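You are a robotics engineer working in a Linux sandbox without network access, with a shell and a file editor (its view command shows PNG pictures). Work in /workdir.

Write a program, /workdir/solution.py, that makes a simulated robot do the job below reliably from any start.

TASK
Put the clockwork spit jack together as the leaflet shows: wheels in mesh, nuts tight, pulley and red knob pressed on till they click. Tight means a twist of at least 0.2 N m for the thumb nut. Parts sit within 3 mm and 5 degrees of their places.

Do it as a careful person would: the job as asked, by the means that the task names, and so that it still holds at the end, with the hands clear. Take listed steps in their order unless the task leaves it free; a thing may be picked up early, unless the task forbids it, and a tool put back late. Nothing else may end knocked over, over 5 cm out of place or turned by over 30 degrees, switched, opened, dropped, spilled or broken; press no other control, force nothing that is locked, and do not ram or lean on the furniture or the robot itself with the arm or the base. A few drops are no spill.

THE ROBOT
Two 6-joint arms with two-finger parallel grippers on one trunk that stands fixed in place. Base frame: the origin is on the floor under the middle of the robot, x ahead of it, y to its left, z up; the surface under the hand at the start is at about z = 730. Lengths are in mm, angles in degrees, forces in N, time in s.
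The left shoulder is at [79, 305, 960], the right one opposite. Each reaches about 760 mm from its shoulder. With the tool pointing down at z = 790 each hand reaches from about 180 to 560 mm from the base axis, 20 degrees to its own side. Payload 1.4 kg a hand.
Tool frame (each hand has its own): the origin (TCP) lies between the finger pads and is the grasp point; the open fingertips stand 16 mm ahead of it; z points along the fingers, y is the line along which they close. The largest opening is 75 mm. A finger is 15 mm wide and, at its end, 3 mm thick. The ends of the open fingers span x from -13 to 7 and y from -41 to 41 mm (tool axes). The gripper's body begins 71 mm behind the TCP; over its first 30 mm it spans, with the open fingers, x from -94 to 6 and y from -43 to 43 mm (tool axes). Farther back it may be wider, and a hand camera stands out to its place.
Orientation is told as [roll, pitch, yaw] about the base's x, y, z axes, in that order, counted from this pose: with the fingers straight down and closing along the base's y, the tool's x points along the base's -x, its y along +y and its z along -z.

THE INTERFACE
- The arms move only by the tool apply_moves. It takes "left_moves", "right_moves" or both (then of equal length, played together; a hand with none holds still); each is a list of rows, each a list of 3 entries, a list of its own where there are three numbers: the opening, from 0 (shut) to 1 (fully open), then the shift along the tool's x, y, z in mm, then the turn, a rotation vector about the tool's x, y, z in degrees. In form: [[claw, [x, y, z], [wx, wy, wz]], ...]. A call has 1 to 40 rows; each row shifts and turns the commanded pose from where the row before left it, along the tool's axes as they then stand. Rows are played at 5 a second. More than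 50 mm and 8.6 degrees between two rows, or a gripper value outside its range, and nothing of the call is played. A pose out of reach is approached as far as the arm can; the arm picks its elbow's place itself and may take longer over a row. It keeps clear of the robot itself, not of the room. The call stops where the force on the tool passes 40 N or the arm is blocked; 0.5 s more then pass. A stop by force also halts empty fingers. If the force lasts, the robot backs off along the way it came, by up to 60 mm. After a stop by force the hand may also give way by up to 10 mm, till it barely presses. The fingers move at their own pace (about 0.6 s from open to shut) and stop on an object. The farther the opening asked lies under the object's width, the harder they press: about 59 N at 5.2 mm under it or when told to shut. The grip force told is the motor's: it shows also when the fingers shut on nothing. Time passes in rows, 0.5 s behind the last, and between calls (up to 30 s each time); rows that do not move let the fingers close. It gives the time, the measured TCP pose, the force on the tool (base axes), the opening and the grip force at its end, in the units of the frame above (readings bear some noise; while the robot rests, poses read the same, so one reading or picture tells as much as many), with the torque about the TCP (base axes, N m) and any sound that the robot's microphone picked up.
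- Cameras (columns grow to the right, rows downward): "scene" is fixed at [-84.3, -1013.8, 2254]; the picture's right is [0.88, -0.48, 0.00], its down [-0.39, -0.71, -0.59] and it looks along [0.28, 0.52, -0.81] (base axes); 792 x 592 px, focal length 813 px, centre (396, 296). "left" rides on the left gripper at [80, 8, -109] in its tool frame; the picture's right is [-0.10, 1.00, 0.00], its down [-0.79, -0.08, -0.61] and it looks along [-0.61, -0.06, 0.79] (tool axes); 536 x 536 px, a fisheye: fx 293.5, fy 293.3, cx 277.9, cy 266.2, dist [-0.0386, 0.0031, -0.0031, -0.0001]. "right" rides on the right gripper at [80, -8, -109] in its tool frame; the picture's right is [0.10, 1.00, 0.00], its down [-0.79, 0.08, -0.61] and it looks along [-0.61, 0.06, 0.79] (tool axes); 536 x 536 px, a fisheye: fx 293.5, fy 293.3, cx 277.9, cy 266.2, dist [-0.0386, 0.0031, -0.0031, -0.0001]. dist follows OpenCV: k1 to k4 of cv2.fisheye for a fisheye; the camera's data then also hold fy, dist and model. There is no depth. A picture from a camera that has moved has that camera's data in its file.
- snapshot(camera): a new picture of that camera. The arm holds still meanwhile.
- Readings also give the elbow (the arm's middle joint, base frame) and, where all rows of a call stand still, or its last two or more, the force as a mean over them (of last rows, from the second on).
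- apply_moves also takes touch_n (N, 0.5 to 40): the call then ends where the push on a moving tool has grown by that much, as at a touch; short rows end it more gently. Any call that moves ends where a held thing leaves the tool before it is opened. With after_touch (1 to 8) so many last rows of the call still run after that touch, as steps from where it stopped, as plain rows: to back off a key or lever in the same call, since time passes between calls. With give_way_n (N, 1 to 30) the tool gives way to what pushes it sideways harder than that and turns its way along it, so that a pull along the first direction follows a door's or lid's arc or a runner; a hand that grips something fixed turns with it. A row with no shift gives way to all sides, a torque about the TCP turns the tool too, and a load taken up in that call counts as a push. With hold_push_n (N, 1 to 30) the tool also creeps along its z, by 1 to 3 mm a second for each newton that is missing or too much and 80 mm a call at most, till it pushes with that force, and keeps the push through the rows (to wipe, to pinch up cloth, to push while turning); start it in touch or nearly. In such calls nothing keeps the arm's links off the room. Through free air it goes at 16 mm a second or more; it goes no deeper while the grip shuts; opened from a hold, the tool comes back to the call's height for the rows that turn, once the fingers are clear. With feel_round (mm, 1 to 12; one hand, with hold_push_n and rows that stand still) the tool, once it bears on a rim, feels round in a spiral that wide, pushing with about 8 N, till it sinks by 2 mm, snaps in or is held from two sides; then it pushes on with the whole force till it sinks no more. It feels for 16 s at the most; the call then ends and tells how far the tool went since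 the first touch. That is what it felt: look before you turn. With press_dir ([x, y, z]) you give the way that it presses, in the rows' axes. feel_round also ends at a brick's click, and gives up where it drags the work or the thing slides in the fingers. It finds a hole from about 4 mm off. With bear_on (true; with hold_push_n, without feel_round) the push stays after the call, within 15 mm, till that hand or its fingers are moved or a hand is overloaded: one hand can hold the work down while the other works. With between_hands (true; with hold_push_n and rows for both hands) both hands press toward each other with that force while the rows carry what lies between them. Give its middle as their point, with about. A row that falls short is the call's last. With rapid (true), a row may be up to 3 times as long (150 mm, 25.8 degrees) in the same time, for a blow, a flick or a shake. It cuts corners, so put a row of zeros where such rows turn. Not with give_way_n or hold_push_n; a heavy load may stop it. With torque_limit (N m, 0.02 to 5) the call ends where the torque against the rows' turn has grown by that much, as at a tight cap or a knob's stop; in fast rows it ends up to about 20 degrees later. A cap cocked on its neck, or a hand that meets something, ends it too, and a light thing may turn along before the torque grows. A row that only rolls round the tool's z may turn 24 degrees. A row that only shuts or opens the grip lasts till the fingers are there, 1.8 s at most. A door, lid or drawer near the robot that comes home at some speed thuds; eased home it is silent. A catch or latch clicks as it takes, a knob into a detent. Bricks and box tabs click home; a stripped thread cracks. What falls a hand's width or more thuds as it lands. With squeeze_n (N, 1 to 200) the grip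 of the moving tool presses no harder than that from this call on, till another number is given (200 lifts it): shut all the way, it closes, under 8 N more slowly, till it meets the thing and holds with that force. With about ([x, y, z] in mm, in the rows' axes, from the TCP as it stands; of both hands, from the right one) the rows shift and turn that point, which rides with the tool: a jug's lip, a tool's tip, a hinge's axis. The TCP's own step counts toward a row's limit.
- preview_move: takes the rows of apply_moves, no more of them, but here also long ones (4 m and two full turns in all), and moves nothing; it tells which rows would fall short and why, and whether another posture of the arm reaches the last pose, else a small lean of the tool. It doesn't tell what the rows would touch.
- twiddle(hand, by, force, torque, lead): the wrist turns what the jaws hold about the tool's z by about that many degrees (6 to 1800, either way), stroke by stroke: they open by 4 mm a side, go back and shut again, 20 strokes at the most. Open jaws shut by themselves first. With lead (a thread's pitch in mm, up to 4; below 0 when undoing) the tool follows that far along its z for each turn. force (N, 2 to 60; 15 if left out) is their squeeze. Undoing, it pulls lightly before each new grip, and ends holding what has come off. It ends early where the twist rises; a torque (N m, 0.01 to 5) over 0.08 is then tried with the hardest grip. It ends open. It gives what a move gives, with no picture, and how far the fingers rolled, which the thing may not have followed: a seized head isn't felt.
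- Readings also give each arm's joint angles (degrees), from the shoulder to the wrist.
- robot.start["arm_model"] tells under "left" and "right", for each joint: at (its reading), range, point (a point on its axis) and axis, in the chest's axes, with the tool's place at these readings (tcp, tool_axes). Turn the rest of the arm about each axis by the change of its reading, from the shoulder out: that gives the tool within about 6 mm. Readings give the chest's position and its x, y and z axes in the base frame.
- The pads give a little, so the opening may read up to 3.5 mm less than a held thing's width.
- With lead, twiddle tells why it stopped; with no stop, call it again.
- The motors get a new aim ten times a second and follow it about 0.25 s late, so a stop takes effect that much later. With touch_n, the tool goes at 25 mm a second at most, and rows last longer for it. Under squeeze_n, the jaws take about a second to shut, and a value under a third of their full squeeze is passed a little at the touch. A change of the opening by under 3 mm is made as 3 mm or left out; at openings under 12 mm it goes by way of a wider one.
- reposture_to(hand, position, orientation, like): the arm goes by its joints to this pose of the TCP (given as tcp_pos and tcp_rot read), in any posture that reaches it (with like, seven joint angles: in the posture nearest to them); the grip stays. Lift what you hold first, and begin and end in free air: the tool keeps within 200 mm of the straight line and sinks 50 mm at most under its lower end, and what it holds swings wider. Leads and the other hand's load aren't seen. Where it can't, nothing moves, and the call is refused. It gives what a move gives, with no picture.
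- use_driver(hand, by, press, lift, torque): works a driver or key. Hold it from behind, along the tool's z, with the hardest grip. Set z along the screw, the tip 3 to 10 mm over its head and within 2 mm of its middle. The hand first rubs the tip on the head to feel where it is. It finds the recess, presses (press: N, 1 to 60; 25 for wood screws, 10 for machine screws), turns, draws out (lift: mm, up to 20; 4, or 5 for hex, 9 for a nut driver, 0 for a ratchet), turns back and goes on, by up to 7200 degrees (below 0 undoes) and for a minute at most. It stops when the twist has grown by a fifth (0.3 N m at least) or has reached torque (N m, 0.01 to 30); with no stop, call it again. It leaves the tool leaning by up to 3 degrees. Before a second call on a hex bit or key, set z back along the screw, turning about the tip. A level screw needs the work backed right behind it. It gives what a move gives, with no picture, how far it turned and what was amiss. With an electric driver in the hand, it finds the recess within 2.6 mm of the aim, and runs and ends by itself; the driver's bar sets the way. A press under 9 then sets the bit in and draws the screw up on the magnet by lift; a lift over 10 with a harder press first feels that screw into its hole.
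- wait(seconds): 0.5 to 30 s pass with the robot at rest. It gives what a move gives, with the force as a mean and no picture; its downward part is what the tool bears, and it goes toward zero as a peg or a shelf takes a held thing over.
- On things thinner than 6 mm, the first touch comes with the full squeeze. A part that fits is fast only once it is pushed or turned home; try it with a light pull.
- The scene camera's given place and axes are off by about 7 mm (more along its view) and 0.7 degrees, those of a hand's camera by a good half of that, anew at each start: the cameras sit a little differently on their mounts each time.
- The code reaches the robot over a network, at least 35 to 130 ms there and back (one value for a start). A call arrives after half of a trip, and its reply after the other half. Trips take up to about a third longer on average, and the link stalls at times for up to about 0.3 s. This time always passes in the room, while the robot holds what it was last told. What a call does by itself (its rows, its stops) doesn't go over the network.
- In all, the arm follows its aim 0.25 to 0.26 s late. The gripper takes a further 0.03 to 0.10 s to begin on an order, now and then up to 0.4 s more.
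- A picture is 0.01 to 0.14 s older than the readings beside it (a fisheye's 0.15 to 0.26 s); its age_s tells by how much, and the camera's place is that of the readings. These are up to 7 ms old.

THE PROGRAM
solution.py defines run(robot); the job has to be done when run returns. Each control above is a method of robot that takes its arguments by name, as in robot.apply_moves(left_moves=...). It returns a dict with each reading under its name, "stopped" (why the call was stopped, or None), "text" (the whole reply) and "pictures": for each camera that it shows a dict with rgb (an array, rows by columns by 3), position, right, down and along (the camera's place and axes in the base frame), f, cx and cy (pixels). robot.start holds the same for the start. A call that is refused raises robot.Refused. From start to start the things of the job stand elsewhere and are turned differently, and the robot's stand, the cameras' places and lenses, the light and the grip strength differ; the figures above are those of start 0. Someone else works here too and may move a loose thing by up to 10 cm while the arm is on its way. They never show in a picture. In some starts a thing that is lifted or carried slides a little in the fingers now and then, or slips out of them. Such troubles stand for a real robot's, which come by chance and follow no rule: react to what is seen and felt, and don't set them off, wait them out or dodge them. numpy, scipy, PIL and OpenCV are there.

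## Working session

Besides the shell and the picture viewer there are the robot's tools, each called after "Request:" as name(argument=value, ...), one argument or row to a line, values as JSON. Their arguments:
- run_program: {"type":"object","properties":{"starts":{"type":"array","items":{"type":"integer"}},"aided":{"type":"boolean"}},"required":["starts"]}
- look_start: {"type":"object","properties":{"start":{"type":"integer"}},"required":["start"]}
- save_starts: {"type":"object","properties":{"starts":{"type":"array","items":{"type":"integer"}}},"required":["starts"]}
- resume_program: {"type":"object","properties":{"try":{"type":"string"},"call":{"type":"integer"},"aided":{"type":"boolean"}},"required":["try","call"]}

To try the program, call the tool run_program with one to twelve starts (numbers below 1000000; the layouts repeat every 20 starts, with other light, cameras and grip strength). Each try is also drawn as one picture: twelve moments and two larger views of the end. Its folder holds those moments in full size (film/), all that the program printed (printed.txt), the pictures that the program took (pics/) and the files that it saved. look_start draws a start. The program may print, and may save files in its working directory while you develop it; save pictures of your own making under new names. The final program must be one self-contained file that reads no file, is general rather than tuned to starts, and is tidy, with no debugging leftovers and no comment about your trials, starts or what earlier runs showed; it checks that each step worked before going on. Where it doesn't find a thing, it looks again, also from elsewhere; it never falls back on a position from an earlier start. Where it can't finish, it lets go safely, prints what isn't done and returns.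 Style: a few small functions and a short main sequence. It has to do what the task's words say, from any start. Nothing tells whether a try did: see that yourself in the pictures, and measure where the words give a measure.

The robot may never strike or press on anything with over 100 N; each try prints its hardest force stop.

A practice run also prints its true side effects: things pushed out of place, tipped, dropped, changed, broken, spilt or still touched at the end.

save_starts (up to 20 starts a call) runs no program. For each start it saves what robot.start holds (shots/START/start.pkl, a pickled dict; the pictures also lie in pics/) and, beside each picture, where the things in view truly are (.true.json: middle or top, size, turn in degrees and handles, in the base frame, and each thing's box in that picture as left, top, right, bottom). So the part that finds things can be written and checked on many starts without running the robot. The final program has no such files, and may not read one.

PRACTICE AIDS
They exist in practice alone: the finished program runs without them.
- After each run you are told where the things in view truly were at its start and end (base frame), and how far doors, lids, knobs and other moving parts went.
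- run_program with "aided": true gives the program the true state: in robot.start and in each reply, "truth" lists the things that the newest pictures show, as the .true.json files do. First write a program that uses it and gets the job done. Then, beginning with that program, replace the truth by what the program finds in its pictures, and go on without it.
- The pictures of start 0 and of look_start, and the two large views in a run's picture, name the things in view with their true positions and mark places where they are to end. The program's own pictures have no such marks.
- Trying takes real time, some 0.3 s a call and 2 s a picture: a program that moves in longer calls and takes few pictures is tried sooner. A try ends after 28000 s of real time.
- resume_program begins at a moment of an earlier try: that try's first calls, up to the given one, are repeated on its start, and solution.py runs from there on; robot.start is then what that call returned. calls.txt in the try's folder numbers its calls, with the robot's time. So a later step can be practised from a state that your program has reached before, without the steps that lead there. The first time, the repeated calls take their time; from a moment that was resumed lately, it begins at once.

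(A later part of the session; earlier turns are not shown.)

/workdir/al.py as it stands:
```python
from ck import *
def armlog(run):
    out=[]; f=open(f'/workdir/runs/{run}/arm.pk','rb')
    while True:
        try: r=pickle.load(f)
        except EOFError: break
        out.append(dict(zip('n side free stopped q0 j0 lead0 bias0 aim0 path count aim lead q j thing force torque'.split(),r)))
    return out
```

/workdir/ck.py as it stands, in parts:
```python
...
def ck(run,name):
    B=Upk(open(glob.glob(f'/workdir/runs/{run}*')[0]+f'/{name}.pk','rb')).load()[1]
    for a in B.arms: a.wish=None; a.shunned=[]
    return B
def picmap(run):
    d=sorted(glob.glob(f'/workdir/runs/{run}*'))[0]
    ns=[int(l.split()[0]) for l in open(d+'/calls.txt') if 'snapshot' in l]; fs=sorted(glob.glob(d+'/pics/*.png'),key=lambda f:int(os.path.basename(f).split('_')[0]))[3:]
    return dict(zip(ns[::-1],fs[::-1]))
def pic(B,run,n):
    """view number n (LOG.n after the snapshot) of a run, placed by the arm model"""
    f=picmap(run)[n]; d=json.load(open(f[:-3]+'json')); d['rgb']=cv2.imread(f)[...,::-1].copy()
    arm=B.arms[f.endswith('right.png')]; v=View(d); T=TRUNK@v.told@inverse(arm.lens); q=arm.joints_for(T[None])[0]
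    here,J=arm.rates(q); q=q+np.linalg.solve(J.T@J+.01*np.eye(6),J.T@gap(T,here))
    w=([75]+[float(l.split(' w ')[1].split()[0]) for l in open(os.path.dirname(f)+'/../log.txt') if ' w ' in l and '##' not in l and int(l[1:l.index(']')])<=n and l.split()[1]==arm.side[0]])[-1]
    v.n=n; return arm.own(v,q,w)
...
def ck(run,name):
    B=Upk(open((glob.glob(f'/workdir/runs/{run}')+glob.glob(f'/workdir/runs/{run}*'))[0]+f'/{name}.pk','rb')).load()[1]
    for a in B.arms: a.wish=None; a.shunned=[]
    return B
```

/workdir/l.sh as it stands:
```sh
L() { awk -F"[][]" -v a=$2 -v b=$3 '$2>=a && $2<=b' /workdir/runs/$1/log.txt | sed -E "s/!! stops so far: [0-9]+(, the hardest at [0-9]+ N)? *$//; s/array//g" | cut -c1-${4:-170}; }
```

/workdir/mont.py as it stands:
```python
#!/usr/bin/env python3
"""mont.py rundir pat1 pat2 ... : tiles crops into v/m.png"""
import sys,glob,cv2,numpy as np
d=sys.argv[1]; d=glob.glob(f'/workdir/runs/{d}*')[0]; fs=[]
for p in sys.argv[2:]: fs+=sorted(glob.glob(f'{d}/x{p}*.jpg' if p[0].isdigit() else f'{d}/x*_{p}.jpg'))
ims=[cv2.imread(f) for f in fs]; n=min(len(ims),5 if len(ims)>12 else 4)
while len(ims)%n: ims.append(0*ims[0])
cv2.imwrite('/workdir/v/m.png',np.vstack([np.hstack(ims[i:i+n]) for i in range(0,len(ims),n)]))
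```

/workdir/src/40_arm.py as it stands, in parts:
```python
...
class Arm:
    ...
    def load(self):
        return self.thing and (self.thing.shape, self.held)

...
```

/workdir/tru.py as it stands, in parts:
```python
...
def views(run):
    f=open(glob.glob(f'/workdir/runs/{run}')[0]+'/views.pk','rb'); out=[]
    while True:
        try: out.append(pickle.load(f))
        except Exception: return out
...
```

```bash
cd /workdir; . ./l.sh; L 034_start10 574 846 200 | grep -E "##|!!" | cut -c1-210; L 034_start12 632 830 200 | grep -E "##|!!" | cut -c1-170
```

```text
[574] ## jack 0.54 [-0.2 -1.   1.3 -0.1 -0.2  0.4]
[574] ## height thumb nut 1 [(0.38, 0.0), (0.34, 1.5), (0.19, 4.5), (0.15, 8.6), (0.1, 12.5)] [ 0.  -0.2  0.   0.   0.1 -0. ]
[574] ## ===== s10 clock 1392.6 cpu 104 MB 390 00:38
[574] ## plan thumb nut 0 cost 1.5 0.7 1
[577] ## approach thumb nut right 111 [-0.3  0.9 -0.4  0.   0.  -0. ] 25.2 [-1.3  0.  19.9] [ 0.2  0.  -1. ]
[584] ## at [ 1.3 -0.2 -0.1] [-0.6 -0.7  1.5 -1.3  0.   0. ]
[587] ## in hand (77, ([-1.2,  0.2,  0.1, -0.1,  1.8, -0. ])) (90, ([-0.9,  0.2,  0.3, -0.1,  4. ,  0. ])) 
[587] ## next True 0.7 0
[587] ## next True 0.7 0
[589] ## in hand (47, ([ 0.1,  0.1,  0.2, -0. ,  1.4, -0. ])) (44, ([ 1.2, -0. , -1. , -0. ,  3. , -0. ])) 
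[589] ## jack 0.51 [ 0.8 -0.2  1.5 -0.  -0.1  0.3]
[594] ## tap [0. 0.] 0.0 [ 1.   1.3 -7.8] [-0.8 -1.7  3.8] 53.53
[594] ## end [ 1.   1.3  3.5  0.1 -0.   0.1]
[598] ## jack 0.55 [-1.   0.4  0.3 -0.2 -0.  -0.1]
[598] ## height thumb nut 1 [(0.46, -1.2), (0.2, 1.4), (0.25, 6.7), (0.12, 8.9), (0.2, 11.6)] [-0.  -0.2 -1.2 -0.4  0.3 -0. ]
[600] ## jack 0.53 [-1.6 -0.3  0.2 -0.2  0.  -0. ]
[608] ## stroke 0 240 None [ 1.2  1.3 -0.7] [ 2.2 -0.2  0.5] 0.01
[614] ## stroke 240 120 None [0.7 1.6 2.4] [3.  0.  1.9] 0.04
[619] ## stroke 360 120 None [ 0.4  3.7 -0.6] [ 0.7  0.  -1.2] 0.04
[624] r 14 {'torque_limit': 0.15} [295.2, -81.9, 831.7] F [0.3, -0.3, 0.2] M [-0.14, 0.08, -0.05] w 24.8 21.6 !! stopped in row 7 (right hand): the torque grew by the amount asked; the commanded pose 
[624] ## stroke 480 56 stopped in row 7 (right hand): the torque grew by the amount asked; the commanded pose is now the measured one [-1.4  1.9 -1.3] [ 0.3 -0.3  0.2] -0.05
[650] ## tighten [0.02, 0.1, 0.02, 0.02, 0.06, 0.05, 0.09, 0.05, 0.04, 0.09, 0.03, 0.08, 0.03, 0.03, 0.05, 0.04, 0.06, 0.05, 0.05, 0.08]
[655] ## stroke 536 112 None [0.5 3.2 1.1] [ 0.7  0.7 -1.7] 0.08
[660] ## stroke 648 112 None [0.8 3.5 0.2] [ 0.8  0.1 -0.1] 0.03
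[665] r 15 {'torque_limit': 0.15} [296.5, -82.6, 830.9] F [0.1, 0.3, -0.4] M [-0.2, -0.01, -0.03] w 24.8 21.4 !! stopped in row 6 (right hand): the torque grew by the amount asked; the commanded pose 
[665] ## stroke 760 32 stopped in row 6 (right hand): the torque grew by the amount asked; the commanded pose is now the measured one [-0.1  1.2 -1.5] [ 0.1  0.3 -0.4] -0.03
[689] ## tighten [0.05, 0.08, 0.06, 0.06, 0.05, 0.05, 0.05, 0.04, 0.08, 0.07, 0.06, 0.03, 0.05, 0.04, -0.0, 0.05, 0.08, 0.04, 0.09, 0.03]
[694] ## stroke 792 112 None [0.5 4.3 0.8] [ 0.4 -1.6  0.2] 0.08
[699] ## stroke 904 112 None [0.6 3.4 0.5] [ 2.8  2.5 -2.7] 0.08
[706] ## stroke 1016 112 None [ 0.1  5.  -0.4] [ 0.7  1.9 -1.3] 0.03
[711] r 15 {'torque_limit': 0.15} [297.3, -81.0, 829.7] F [-0.5, -0.3, -1.4] M [-0.06, 0.16, -0.06] w 24.8 21.3 !! stopped in row 14 (right hand): the torque grew by the amount asked; the commanded po
[711] ## stroke 1128 96 stopped in row 14 (right hand): the torque grew by the amount asked; the commanded pose is now the measured one [ 0.6  2.8 -1.1] [-0.5 -0.3 -1.4] -0.06
[735] ## tighten [0.07, 0.05, 0.05, 0.09, 0.03, 0.1, 0.07, 0.06, 0.02, 0.05, 0.06, 0.05, 0.02, 0.04, 0.09, 0.05, 0.06, 0.05, 0.04, 0.05]
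[740] ## stroke 1224 112 None [ 0.6  4.5 -0.2] [ 0.7  0.7 -0.2] 0.03
[745] r 15 {'torque_limit': 0.15} [296.4, -82.0, 829.9] F [-0.8, -0.3, -0.3] M [-0.12, 0.04, -0.02] w 24.8 20.9 !! stopped in row 9 (right hand): the torque grew by the amount asked; the commanded pos
[745] ## stroke 1336 64 stopped in row 9 (right hand): the torque grew by the amount asked; the commanded pose is now the measured one [-0.3  1.8 -0.7] [-0.8 -0.3 -0.3] -0.02
[769] ## tighten [0.03, 0.06, 0.06, 0.05, 0.06, 0.05, 0.02, 0.02, 0.08, 0.03, 0.06, 0.06, 0.05, 0.05, 0.06, 0.03, 0.07, 0.08, 0.09, 0.11]
[774] ## stroke 1400 112 None [ 1.5  2.3 -0.4] [ 1.7  0.6 -0.5] 0.07
[779] r 15 {'torque_limit': 0.15} [297.9, -81.9, 829.4] F [-0.7, -0.4, -0.5] M [-0.05, 0.14, 0.0] w 24.8 21.0 !! stopped in row 14 (right hand): the torque grew by the amount asked; the commanded pose
[779] ## stroke 1512 96 stopped in row 14 (right hand): the torque grew by the amount asked; the commanded pose is now the measured one [ 1.2  1.9 -0.4] [-0.7 -0.4 -0.5] 0.0
[803] ## tighten [0.07, 0.05, 0.1, 0.08, 0.08, 0.08, 0.03, 0.12, 0.09, 0.06, 0.04, 0.02, 0.07, 0.04, 0.04, 0.06, 0.07, 0.03, 0.01, 0.03]
[808] ## stroke 1608 112 None [ 0.6  4.1 -0.2] [ 0.4  0.7 -1.4] 0.02
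[813] ## stroke 1720 112 None [ 0.6  4.4 -0.6] [ 1.6  2.  -0.2] 0.02
[818] ## stroke 1832 112 None [0.9 2.5 0.1] [ 1.5  1.2 -1.5] 0.16
[823] ## stroke 1944 112 None [1.3 1.5 0.9] [1.1 0.4 1.3] 0.07
[829] r 14 {'torque_limit': 0.15} [298.4, -82.9, 828.0] F [-0.2, 0.0, -0.7] M [-0.13, -0.05, -0.04] w 24.5 21.2 !! stopped in row 4 (right hand): the torque grew by the amount asked; the commanded pos
[829] ## stroke 2056 24 stopped in row 4 (right hand): the torque grew by the amount asked; the commanded pose is now the measured one [ 1.7  0.9 -0.7] [-0.2  0.  -0.7] -0.04
[842] ## tighten [0.31, 0.38, 0.4, 0.3, 0.29, 0.34, 0.55]
[846] ## jack 0.5 [ 0.5  0.6  0.8 -0.4  0.1  0.2]
[846] ## height thumb nut 1 [(0.36, -1.0), (0.28, 1.8), (0.24, 5.4), (0.08, 9.5), (0.2, 12.3)] [-0.2  0.3 -1.  -0.2  0.2 -0.1]
[846] ## ===== s11 clock 1797.9 cpu 111 MB 390 00:44
[632] ## jack 0.45 [-0.5 -0.6 -0.5 -0.   0.5 -0.2]
[632] ## height thumb nut 1 [(0.34, -0.9), (0.2, 1.6), (0.14, 5.1), (0.11, 8.1), (0.16, 12.8)] [-0.1 -0.5 -0.9  0.1 -0.  -0.3]
[632] ## ===== s10 clock 1546.4 cpu 138 MB 410 00:41
[642] ## review bell 0
[642] ## review ratchet 35
[642] ## found bell 236 [463.8 -72.4 757. ] 0
[721] ## review pulley 141
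[721] ## review key 109
[721] ## review ratchet 61
[721] ## review pawl 69
[721] ## review red knob 76
[721] ## review bell 254
[721] ## review pulley 141
[721] ## review key 109
[721] ## review ratchet 61
[721] ## review pawl 69
[721] ## review red knob 76
[721] ## review bell 254
[721] ## way up thumb nut 90 6 [26. -2.]
[721] ## found thumb nut 24 [353.4 -28.6 744.2] 90
[732] ## way up thumb nut 89 4 [25. -0.]
[732] ## way up thumb nut 90 4 [21. -2.]
[732] ## inspect thumb nut 28 ((0.6472540249343111, 0.32699707798767125), 90)
[732] ## plan thumb nut 90 cost 6.2 14.8 55
[737] ## approach thumb nut left 29 [ 0.2 -0.4  0.2  0.6 -0.9 -4.4] 25.2 [11.2  0.   9.4] [-1.   0.  -0.2]
[742] ## at [-1.7  2.4 -4.9] [-0.2  0.2  0.9 -0.6  0.2 -0.1]
[745] ## in hand (8, ([-0.1, -0.4, -0.1,  0.2, -1.6, -0.1])) (14, ([ 1.7, -0.2, -4. ,  0.1, -5.1, -0. ])) 
[745] ## next False 14.7 90
[748] ## in hand (99, ([-0.2, -0.2,  0.1,  0.1, -0.7, -0.1])) (98, ([-0. , -0.2, -0.3,  0.1, -1.7,  0.1])) 
[750] ## down [-0.8 -1.5  0.6 -0.  -0.1  0.2] [-2.8 -0.6  3.9]
[761] ## way up thumb nut 90 4 [60. 38.]
[761] ## way up thumb nut 89 4 [59. 38.]
[761] ## inspect thumb nut 52 ((7.927799482081129, 3.1853969225442564), 90)
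[761] ## plan thumb nut 90 cost 2.1 8.5 55
[764] ## approach thumb nut left 99 [-0.8  0.4 -0.1  0.1 -0.3  6.1] 25.2 [ 8.6  0.  17.1] [-0.6  0.  -0.8]
[769] ## at [-0.3  0.7 -0.6] [-0.5 -0.4  0.   0.2 -0.2 -0.3]
[772] ## in hand (47, ([-0.3, -0.1,  0.9,  0.1,  0.1,  0.2])) (60, ([ 0.3, -0.3,  5.8,  0.1, 12.5, -0. ])) 
[772] ## next False 8.5 15
[775] ## in hand (75, ([-0.1, -0.1,  0.3,  0. , -0.4, -0. ])) (71, ([-1.4, -0.3,  2.4,  0. , -1.4, -0.2])) 
[777] ## down [ 0.7 -1.   1.9 -0.6 -0.3  0.1] [-3.7 -0.1  2.7]
[789] ## way up thumb nut 0 4 [103.  32.]
[789] ## way up thumb nut 0 4 [104.  32.]
[789] ## inspect thumb nut 105 ((4.441197167932938, 15.0193352281374), 0)
[789] ## plan thumb nut 0 cost 1.4 0.8 1
[791] ## approach thumb nut left 116 [ 0.5  0.6 -0.2  0.   0.1 -0. ] 25.2 [-1.3  0.  19.9] [ 0.2  0.  -1. ]
[796] ## at [-0.6  0.2  0.3] [-0.2 -0.4 -0.2  0.2  0.  -0.2]
[798] l 4  [436.8, 199.3, 780.3] F [-0.8, -0.5, -1.8] M [0.0, -0.04, 0.0] w 0.0 38.8 !! stopped in row 4 (left hand): the held thing left the tool; the commanded pose is 
[798] ## TROUBLE the thumb nut has slipped out of the fingers
[809] ## review ratchet 70
[809] ## way up thumb nut 0 4 [96. 48.]
[809] ## found thumb nut 133 [442.5 190.4 749.2] 0
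[809] ## plan thumb nut 0 cost 1.4 0.8 1
[811] ## approach thumb nut left 117 [ 1.  -0.2 -0.3 -0.   0.1 -0. ] 25.2 [-1.3  0.  19.9] [ 0.2  0.  -1. ]
[813] ## at [ 0.6 -0.1  1.6] [ 0.1 -0.1  0.1 -0.1  0.   0.1]
[816] ## in hand (69, ([-0.1, -0.3,  0.2,  0.1,  1.9, -0. ])) (81, ([ 0.3, -0.4,  0.1,  0.1,  4.1,  0. ])) 
[816] ## next True 1.9 0
[816] ## next True 1.9 0
[818] ## in hand (28, ([ 0.1, -0.2,  0.1,  0.1,  1.1, -0. ])) (18, ([-1.9, -0.2,  2.2,  0. , -6.2,  0.1])) 
[818] ## jack 0.65 [-0.3  0.6 -0.4 -0.3  0.2 -0.2]
[822] ## tap [0. 0.] -0.0 [ 0.  -1.3 -6.6] [1.  0.4 3.4] 13.12
[822] ## end [ 0.  -1.3  4.7  0.1  0.  -0.1]
[826] ## jack 0.66 [-0.8 -0.2  0.  -0.3  0.2 -0.2]
[826] ## height thumb nut 1 [(0.48, -0.7), (0.43, -0.0), (0.16, 7.6), (0.22, 8.8), (0.21, 12.2)] [ 0.3  0.  -0.7  0.2  0.2  0.1]
[828] ## jack 0.56 [-1.4 -0.5  0.  -0.4  0.4 -0.1]
```

```bash
cd /workdir; . ./l.sh; (L 034_start10 111 130; L 034_start15 130 150; L 034_start15 304 320;  L 034_start15 792 815) | grep -E "##|!!" | cut -c1-190; python3 mont.py 034_start15 0135 0307 0803
```

```text
[111] ## jack 0.68 [-1.3 -1.6  1.7  0.1  0.2  0.8]
[111] ## ===== s0 clock 352.2 cpu 75 MB 319 00:26
[111] ## plan spring barrel 0 cost 1.7 3.3 1
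[115] ## approach spring barrel left 260 [ 7.9 -2.9  1.2  0.1  0.  -0. ] 16 [-3.5  0.  50.6] [ 0.5  0.  -0.9]
[115] ## TROUBLE the spring barrel isn't where it was
[123] ## inspect spring barrel 284 ((0.2183623634353153, 0.13057296821980147), 0)
[123] ## plan spring barrel 0 cost 1.5 6.5 1
[125] ## approach spring barrel left 200 [ 0.3  0.1 -0.2  0.1 -0.  -0. ] 16 [-4.5  0.  49.9] [ 0.6  0.  -0.8]
[127] ## at [ 0.6 -1.1  0.2] [-0.2 -0.3  0.2  0.1 -0.1 -0.2]
[130] ## in hand (46, ([ 1.7, -0.5,  0. ,  0.1,  0.5, -0. ])) (47, ([ 1.6, -0.5,  0.2,  0.2,  0.4,  0. ])) 
[130] ## next True 6.6 0
[130] ## next True 6.6 0
[130] ## jack 0.7 [-0.3  0.4  1.3  0.3  0.2  0.2]
[130] ## ===== s0 clock 397.1 cpu 81 MB 335 00:26
[130] ## plan spring barrel 0 cost 1.6 1.3 1
[135] ## approach spring barrel left 204 [10.8 -1.8  2.2 -0.1  0.1  0. ] 16 [-1.6  0.  46. ] [ 0.3  0.  -0.9]
[135] ## TROUBLE the spring barrel isn't where it was
[143] ## inspect spring barrel 230 ((0.3123645303509592, 0.11708472622023625), 0)
[143] ## plan spring barrel 0 cost 1.2 3.2 1
[145] ## approach spring barrel left 247 [ 0.1  0.7  0.   0.1 -0.  -0. ] 16 [-3.5  0.  50.6] [ 0.5  0.  -0.9]
[148] ## at [-1.  -0.6  0.4] [-0.1  0.1 -0.5  0.3 -0.1 -0.1]
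[304] ## jack 0.48 [ 0.2 -0.9 -0.1 -0.2 -0.   0.1]
[304] ## height pillar 1 [(0.44, -0.2), (0.3, 3.6), (0.27, 5.0), (0.13, 9.6), (0.11, 11.0)] [-0.   0.3 -0.2 -0.1  0.2 -0.2]
[304] ## ===== s6 clock 721.4 cpu 92 MB 335 00:29
[304] ## plan pillar 0 cost 2.3 1.2 1
[307] ## approach pillar left 20 [-8.  -1.6  0.1 -0.   0.  -0. ] 15.6 [-1.6  0.  43.5] [ 0.3  0.  -0.9]
[307] ## TROUBLE the pillar isn't where it was
[316] ## inspect pillar 76 ((0.1733198100792197, 0.13779106275069958), 0)
[316] ## plan pillar 0 cost 1.2 3.2 1
[318] ## approach pillar left 124 [-1.1  2.  -0.1 -0.  -0.   0. ] 15.6 [-1.9  0.  43.2] [ 0.5  0.  -0.9]
[792] ## jack 0.5 [ 0.   0.6  0.9 -0.2 -0.2  0. ]
[792] ## height thumb nut 1 [(0.44, -0.8), (0.34, 0.9), (0.23, 5.7), (0.26, 8.6), (0.23, 12.7)] [-0.1 -0.2 -0.8 -0.2  0.   0.1]
[792] ## ===== s11 clock 1841.7 cpu 121 MB 389 00:44
[803] ## way up ratchet 21 4 [  45. -100.  -82.  -83.]
[803] ## inspect ratchet 0 False
[803] ## TROUBLE the ratchet isn't where it was
[812] ## way up ratchet 180 4 [-26.  58.  55.  46.]
[812] ## found ratchet 51 [458.2  58.3 746.1] 0
[812] ## plan ratchet 0 cost 2.3 0.8 1
[814] ## approach ratchet left 65 [ 0.9  0.2 -0.2  0.   0.   2.2] 31.6 [-1.3  0.  18.9] [ 0.2  0.  -1. ]
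```

View /workdir/v/m.png

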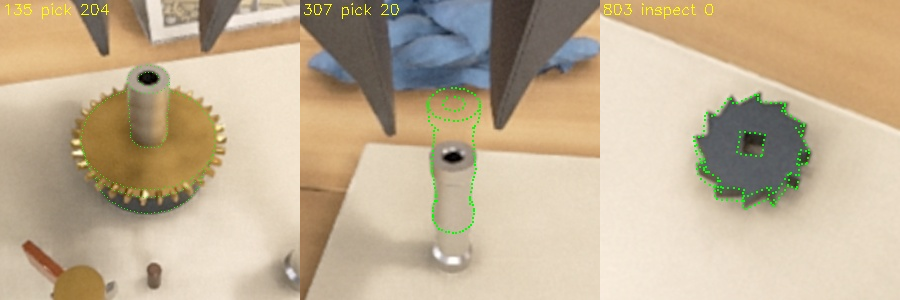

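```bash
cd /workdir; cat > mv.py <<'EOF'
"""mv.py run : when things truly moved"""
import pickle,sys,numpy as np
def recs(run):
    f=open(f'/workdir/runs/{run}/views.pk','rb')
    while True:
        try: yield pickle.load(f)
        except EOFError: return
if __name__=='__main__':
  for run in sys.argv[1:]:
    known=[]; out=[]
    for n,name,side,q,w,T,Ts,truth in recs(run):
        for t in truth:
            c=np.array(t['centre'],float); same=[k for k in known if k[0]==t['name']]
            near=min(same,key=lambda k:np.linalg.norm(k[1]-c),default=None); many={'steel pillar':3,'thumb nut':3}.get(t['name'],1)
            if near is None or (len(same)<many and np.linalg.norm(near[1]-c)>30): known.append([t['name'],c,n]); continue
            d=c-near[1]
            if 2.5<np.linalg.norm(d)<120 and abs(d[2])<14 and c[2]<792 and (c[0]>380 or 'frame' in t['name']): out.append(f"{near[2]}-{n} {t['name']} {d.round().astype(int).tolist()}")
            near[1],near[2]=c,n
    print(run,' | '.join(out))
EOF
python3 mv.py 034_start15 034_start10 034_start12; . ./l.sh;  L 034_start15 88 96 | grep "##"; L 034_start10 88 96 | grep "##" | head -5
```

```text
034_start15 277-287 steel pillar [-2, -2, 13] | 342-348 brass bridge [-5, -1, 13] | 350-358 bronze bell [5, -2, 0] | 358-366 brass bridge [-5, -4, 11]
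034_start10 150-158 large wheel [-1, 0, 13] | 310-319 brass bridge [-2, 0, 10] | 927-929 steel pawl [63, -73, 10]
034_start12 501-504 bronze bell [50, 44, 0] | 772-775 thumb nut [-3, 8, -8]
[88] ## found bridge 865 [ 592.8 -307.1  776.4] 0
[88] ## found spring barrel 223 [612.3 187.3 769.5] 0
[88] ## found bell 213 [ 527.7 -149.8  756.2] 0
[88] ## found fly 127 [538.4 222.5 769.5] 0
[88] ## found key 150 [ 415.5 -254.5  751.2] 0
[88] ## found pillar 141 [621.8 296.3 770.2] 0
[88] ## found large wheel 125 [537.5 290.7 777.7] 0
[88] ## found pillar 121 [618.6 403.1 770.5] 0
[88] ## way up pulley 0 6 [109.  39.]
[88] ## found pulley 99 [ 431.7 -310.7  748.3] 0
[88] ## way up thumb nut 0 6 [104.  45.]
[88] ## found thumb nut 98 [ 491.4 -281.8  748.7] 0
[88] ## way up thumb nut 33 6 [108.  44.]
[88] ## found thumb nut 85 [421.8 -24.6 740.3] 33
[88] ## way up thumb nut 0 6 [90. 34.]
[88] ## found thumb nut 84 [ 497.6 -388.5  748.5] 0
[88] ## found pillar 66 [546.4 139.9 769.5] 0
[88] ## found small wheel 61 [618.9 465.4 758.4] 0
[88] ## found pawl 63 [453.5 243.7 746.4] 0
[88] ## way up ratchet 4 6 [ 67. -34. -54. -32.]
[88] ## found ratchet 40 [459.1  57.8 746.9] 4
[88] ## way up red knob 0 6 [70. 16.]
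[88] ## found red knob 74 [ 499.3 -202.6  749.8] 0
[88] ## ===== bring_frame clock 276.2 cpu 75 MB 335 00:25
[88] ## plan frame 0 cost 1.7 7.2 1
[91] ## approach frame left 543 [-3.5  1.7 -2.1 -0.2  0.8  0.5] 6 [-10.1  11.2  49.1] [-0.4 -0.3 -0.9]
[89] ## found bridge 886 [ 580.9 -424.8  776.2] 0
[89] ## found bell 236 [462.9   4.9 756.6] 0
[89] ## found spring barrel 272 [629.6  88.  769.5] 0
[89] ## found large wheel 106 [617.6 194.5 777.5] 0
[89] ## found pillar 128 [491.4  92.6 769.8] 0
```

```bash
cd /workdir; cat src/55_calib.py; cat > _s.py <<'EOF'
from al import *
from mv import recs
np.set_printoptions(precision=1)
for run,ns in (('034_start15',(135,145,307,318)),('034_start10',(115,125))):
    B=ck(run,'s0'); L={r['n']:r for r in armlog(run)}
    for n in ns:
        v=pic(B,run,n); r=L[n-1]; d=json.load(open(picmap(run)[n][:-3]+'json'))
        print(run,n,'q',v.q,'read before',r['q'],'miss',r['path'][-1]-r['j'],'age',d.get('age_s'),'path',r['count'],(r['path'][-1]-r['path'][-5]))
EOF
python3 _s.py;  . ./l.sh; L 034_start15 130 136;  L 034_start15 304 308
```

```text
# ---------------------------------------------------------------- calibration

FAULT_SPREAD = np.array([1.0, 0.8, 0.8, 2.5, 2.0, 2.5, 3.0, 3.0, 4.5, 0.45, 0.45, 0.45])
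WOBBLE = np.array([0.5, 0.5, 0.5, 0.08, 0.08, 0.08])    # of a calibrated camera's pose
Sighting = namedtuple("Sighting", "view thing seen information")    # seen is the thing's pose in the camera's axes


def find_mount(arm, views):
    """Finds the camera's place on its mount from the fingers, which the views show at several openings."""
    trust, best = np.diag(FAULT_SPREAD[6:] ** -2), (0, None, None)
    for offset in [np.zeros(3), *np.eye(3) * 5, *np.eye(3) * -5]:
        T = pose(offset)
        for blur in (4, 3, 2, 1.5, 1, 0.7):
            pulls = []
            for view in views:
                view.T, view.masks = arm.lens, []
                pulls.append(view.pull(fingers(round(view.width)), T, [(PALM, T)], blur))
            H, g, found, _ = (sum(x) for x in zip(*pulls))
            A = lever(arm.lens[:3, 3])
            T = nudged(T, np.linalg.solve(H / 4 + A.T @ trust @ A, g / 4 - A.T @ trust @ A @ gap(T, np.eye(4))))
        best = max(best, (found, gap(inverse(T) @ arm.lens, arm.lens), np.linalg.inv(A).T @ H @ np.linalg.inv(A) / 4), key=lambda b: b[0])
    arm.fault[6:], arm.mount_seen = best[1], best[1:]


def find_frame(view):
    """The frame's pose from its black plate, with no guess to start from; and how well it fits."""
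    picture, grid = top_view(view, (150, -520), (860, 520), MAT_TOP + PLATE, 3.0)
    shown = view.sees(grid.reshape(-1, 3)).reshape(grid.shape[:2])
    dark = (picture.max(2) < 0.42 * np.percentile(picture.max(2)[shown], 85)) & shown
    dark = cv2.morphologyEx(dark.astype(np.uint8), cv2.MORPH_CLOSE, np.ones((3, 3)))
    dark = cv2.morphologyEx(dark, cv2.MORPH_OPEN, cv2.getStructuringElement(cv2.MORPH_ELLIPSE, (7, 7)))
    best = (None, 0.0, None)
    for contour in cv2.findContours(dark, cv2.RETR_EXTERNAL, cv2.CHAIN_APPROX_SIMPLE)[0]:
        box = cv2.boxPoints(cv2.minAreaRect(contour))[:, ::-1] * 3.0 + grid[0, 0, :2]
        short, long = sorted(np.diff(box[:3], axis=0), key=np.linalg.norm)
        if 170 < np.linalg.norm(long) < 270 and 85 < np.linalg.norm(short) < 155:
            for yaw in heading(long) + np.array([0, 180]):
                guess = pose([*box.mean(0), MAT_TOP], turn(UP, yaw))
                tried = fit(FRAME, guess, [view], np.array([20, 20, 20, 4, 4, 6]), (6, 5, 4, 3, 3, 2, 2, 1.5, 1, 1, 0.7))
                best = max(best, tried, key=lambda b: b[1])
    return best


def calibrate(arms, sightings):
    """Finds each arm's fault, and where the sighted things stand; they are taken to be level."""
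    things, size = list(dict.fromkeys(s.thing for s in sightings)), len(FAULT_SPREAD)
    for turns in range(6):
        H = np.diag(np.r_[np.tile(FAULT_SPREAD ** -2, len(arms)), np.full(3 * len(things), 0.01)])
        g, misses = -H @ np.r_[np.concatenate([arm.fault for arm in arms]), np.zeros(3 * len(things))], []
        for k, arm in enumerate(arms):
            mount = slice(size * k + 6, size * k + 12)
            H[mount, mount] += arm.mount_seen[1]
            g[mount] += arm.mount_seen[1] @ (arm.mount_seen[0] - arm.fault[6:12])
        for view, thing, seen, information in sightings:
            arm, k = view.arm, size * arms.index(view.arm)
            arm.own(view, view.q, view.width)
            A, J = lever(thing.T[:3, 3] - view.eye), np.zeros((6, len(g)))
            tool, J[:, k:k + 6] = arm.rates(view.q + arm.bend(view.q, arm.fault), thing.T[:3, 3])
            J[:, k + 6:k + 12] = A @ np.kron(np.eye(2), tool[:3, :3])
            J[[0, 1, 5], size * len(arms) + 3 * things.index(thing) + np.arange(3)] = -1
            weight = np.linalg.inv(np.linalg.inv(information + 1e-4 * np.eye(6)) + A * WOBBLE ** 2 @ A.T)
            miss = gap(thing.T, view.T @ seen)
            misses.append(miss @ weight @ miss)
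            weight /= 1 + misses[-1] / max(15, 2 * np.median(misses)) if turns else 1
            H, g = H + J.T @ weight @ J, g + J.T @ weight @ miss
        steps = np.split(np.linalg.solve(H, g), [size * len(arms)])
        for arm, step in zip(arms, steps[0].reshape(-1, size)):
            arm.fault = arm.fault + step
        for thing, (x, y, yaw) in zip(things, steps[1].reshape(-1, 3)):
            thing.T = nudged(thing.T, np.array([x, y, 0, 0, 0, yaw]))
    return np.array(misses)


def sightings_of(thing, views, blockers=(), spread=np.array([3, 3, 3, 1, 1, 1.0]), blurs=(3, 2, 1.5, 1, 0.7, 0.7)):
    """Where each of the views that show a thing well has it."""
    fits = [(view, *fit(thing.shape, thing.T, [view], spread, blurs, blockers)) for view in views]
    return [Sighting(view, thing, inverse(view.T) @ T, information) for view, T, score, information in fits if score > 0.4]


def find_mat(views, near):
    """The mat's pose from its pale top; its middle lies near the given point."""
    votes = 0
    for view in views:
        picture, grid = top_view(view, (250, -700), (850, 700), MAT_TOP, 5.0)
        shown = view.sees(grid.reshape(-1, 3)).reshape(grid.shape[:2])
        paleness = picture[..., 2] / (picture[..., 0] + 20.0)
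        wood, pale = np.percentile(paleness[shown], [25, 85])
        votes = votes + shown * np.sign(paleness - (wood + pale) / 2) * (picture.max(2) > 70)
    inner, outer = (cv2.boxFilter(np.sign(votes), -1, size, normalize=False) for size in ((177, 49), (183, 55)))
    T = pose(grid.reshape(-1, 3)[np.where(np.linalg.norm(grid - near, axis=2) < 150, 4 * inner - 3 * outer, -np.inf).argmax()])
    return fit(MAT_SHAPE, T, views, np.array([10, 10, 0.01, 0.01, 0.01, 2]), (8, 6, 5, 4, 3, 2, 2, 1.5))


def steadied(view, mat):
    """The view, placed as the mat and its pegs have it."""
    T = fit(mat.shape, mat.T, [view], trust_about(mat.T, view.T, 1.5 * WOBBLE), (4, 3, 2, 1.5, 1))[0]
    view.T = mat.T @ inverse(T) @ view.T
    return view
034_start15 135 q [11.  67.6 33.  61.6 90.   1.4] read before [11.  67.8 32.7 61.8 90.   1.4] miss [-0.2  2.9 -2.8  1.5 -0.1 -0.2] age 0.232 path 52 [ 0.  -1.6  6.1 -4.5  0.   0. ]
034_start15 145 q [  8.3  56.2  60.3  40.9  74.3 -27.7] read before [  8.4  56.4  59.8  41.2  74.3 -27.7] miss [-0.2  0.4 -1.   0.7 -0.2 -0.2] age 0.23 path 31 [  0.1  -1.1   2.5  -3.   -2.3 -11. ]
034_start15 307 q [-11.8  76.7  21.2  68.8  89.6  -0.8] read before [-11.9  77.   20.3  69.5  89.6  -0.8] miss [ 0.2 -1.5 -0.4 -1.1 -0.3  0. ] age 0.224 path 68 [-0.   4.  -5.3  2.1 -0.  -0. ]
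034_start15 318 q [-13.8  58.4  55.7  43.9  73.8 -29.8] read before [-13.8  58.7  55.3  44.   73.8 -29.8] miss [-0.1  0.4 -1.2  0.8 -0.4 -0. ] age 0.201 path 35 [-0.   1.   3.9 -4.8 -0.  -0. ]
034_start10 115 q [19.4 69.3 32.9 50.6 89.7  0.8] read before [19.4 69.7 32.2 51.  89.7  0.8] miss [-0.4  1.7 -1.4  0.4 -0.4 -0.3] age 0.162 path 51 [ 0.  -1.1  6.1 -5.   0.   0. ]
034_start10 125 q [ 24.6  67.4  42.   43.9 116.8  38.7] read before [ 24.6  67.6  41.5  44.2 116.8  38.6] miss [-0.3 -0.7  0.6  0.2 -0.3 -0.4] age 0.18 path 16 [ 1.8  1.5 -1.6 -1.4  4.3 -8.1]
[130] ## jack 0.7 [-0.3  0.4  1.3  0.3  0.2  0.2]
[130] ## ===== s0 clock 397.1 cpu 81 MB 335 00:26
[130] ## plan spring barrel 0 cost 1.6 1.3 1
[131] r 40  [304.9, -455.9, 929.2] F [0.9, -0.5, -0.4] M [-0.02, 0.01, -0.01] w 21.7 0.0 
[132] r 2  [297.3, -463.1, 930.5] F [2.1, -0.7, 0.7] M [-0.02, 0.01, 0.0] w 21.7 0.2 
[133] l 40  [578.7, 263.2, 863.5] F [2.7, 0.0, 0.0] M [0.02, 0.03, -0.01] w 29.8 0.0 
[134] l 12  [597.0, 194.7, 831.5] F [-7.2, 1.4, -0.5] M [-0.03, -0.07, -0.02] w 29.8 0.1 
[135] ## approach spring barrel left 204 [10.8 -1.8  2.2 -0.1  0.1  0. ] 16 [-1.6  0.  46. ] [ 0.3  0.  -0.9]
[135] ## TROUBLE the spring barrel isn't where it was
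[136] l 38  [558.8, 177.4, 807.2] F [-0.6, 0.9, 0.6] M [0.0, 0.0, 0.02] w 75.0 0.2 
[304] ## jack 0.48 [ 0.2 -0.9 -0.1 -0.2 -0.   0.1]
[304] ## height pillar 1 [(0.44, -0.2), (0.3, 3.6), (0.27, 5.0), (0.13, 9.6), (0.11, 11.0)] [-0.   0.3 -0.2 -0.1  0.2 -0.2]
[304] ## ===== s6 clock 721.4 cpu 92 MB 335 00:29
[304] ## plan pillar 0 cost 2.3 1.2 1
[305] l 40  [525.1, 234.8, 869.9] F [2.1, -0.6, 0.2] M [0.01, 0.07, -0.01] w 30.2 0.1 
[306] l 28  [588.7, 410.5, 804.0] F [2.0, -0.3, 0.1] M [-0.06, 0.03, -0.01] w 30.2 0.0 
[307] ## approach pillar left 20 [-8.  -1.6  0.1 -0.   0.  -0. ] 15.6 [-1.6  0.  43.5] [ 0.3  0.  -0.9]
[307] ## TROUBLE the pillar isn't where it was
[308] l 39  [570.4, 455.9, 788.9] F [-3.0, -2.6, 0.6] M [0.0, 0.03, -0.01] w 74.6 0.0 
```

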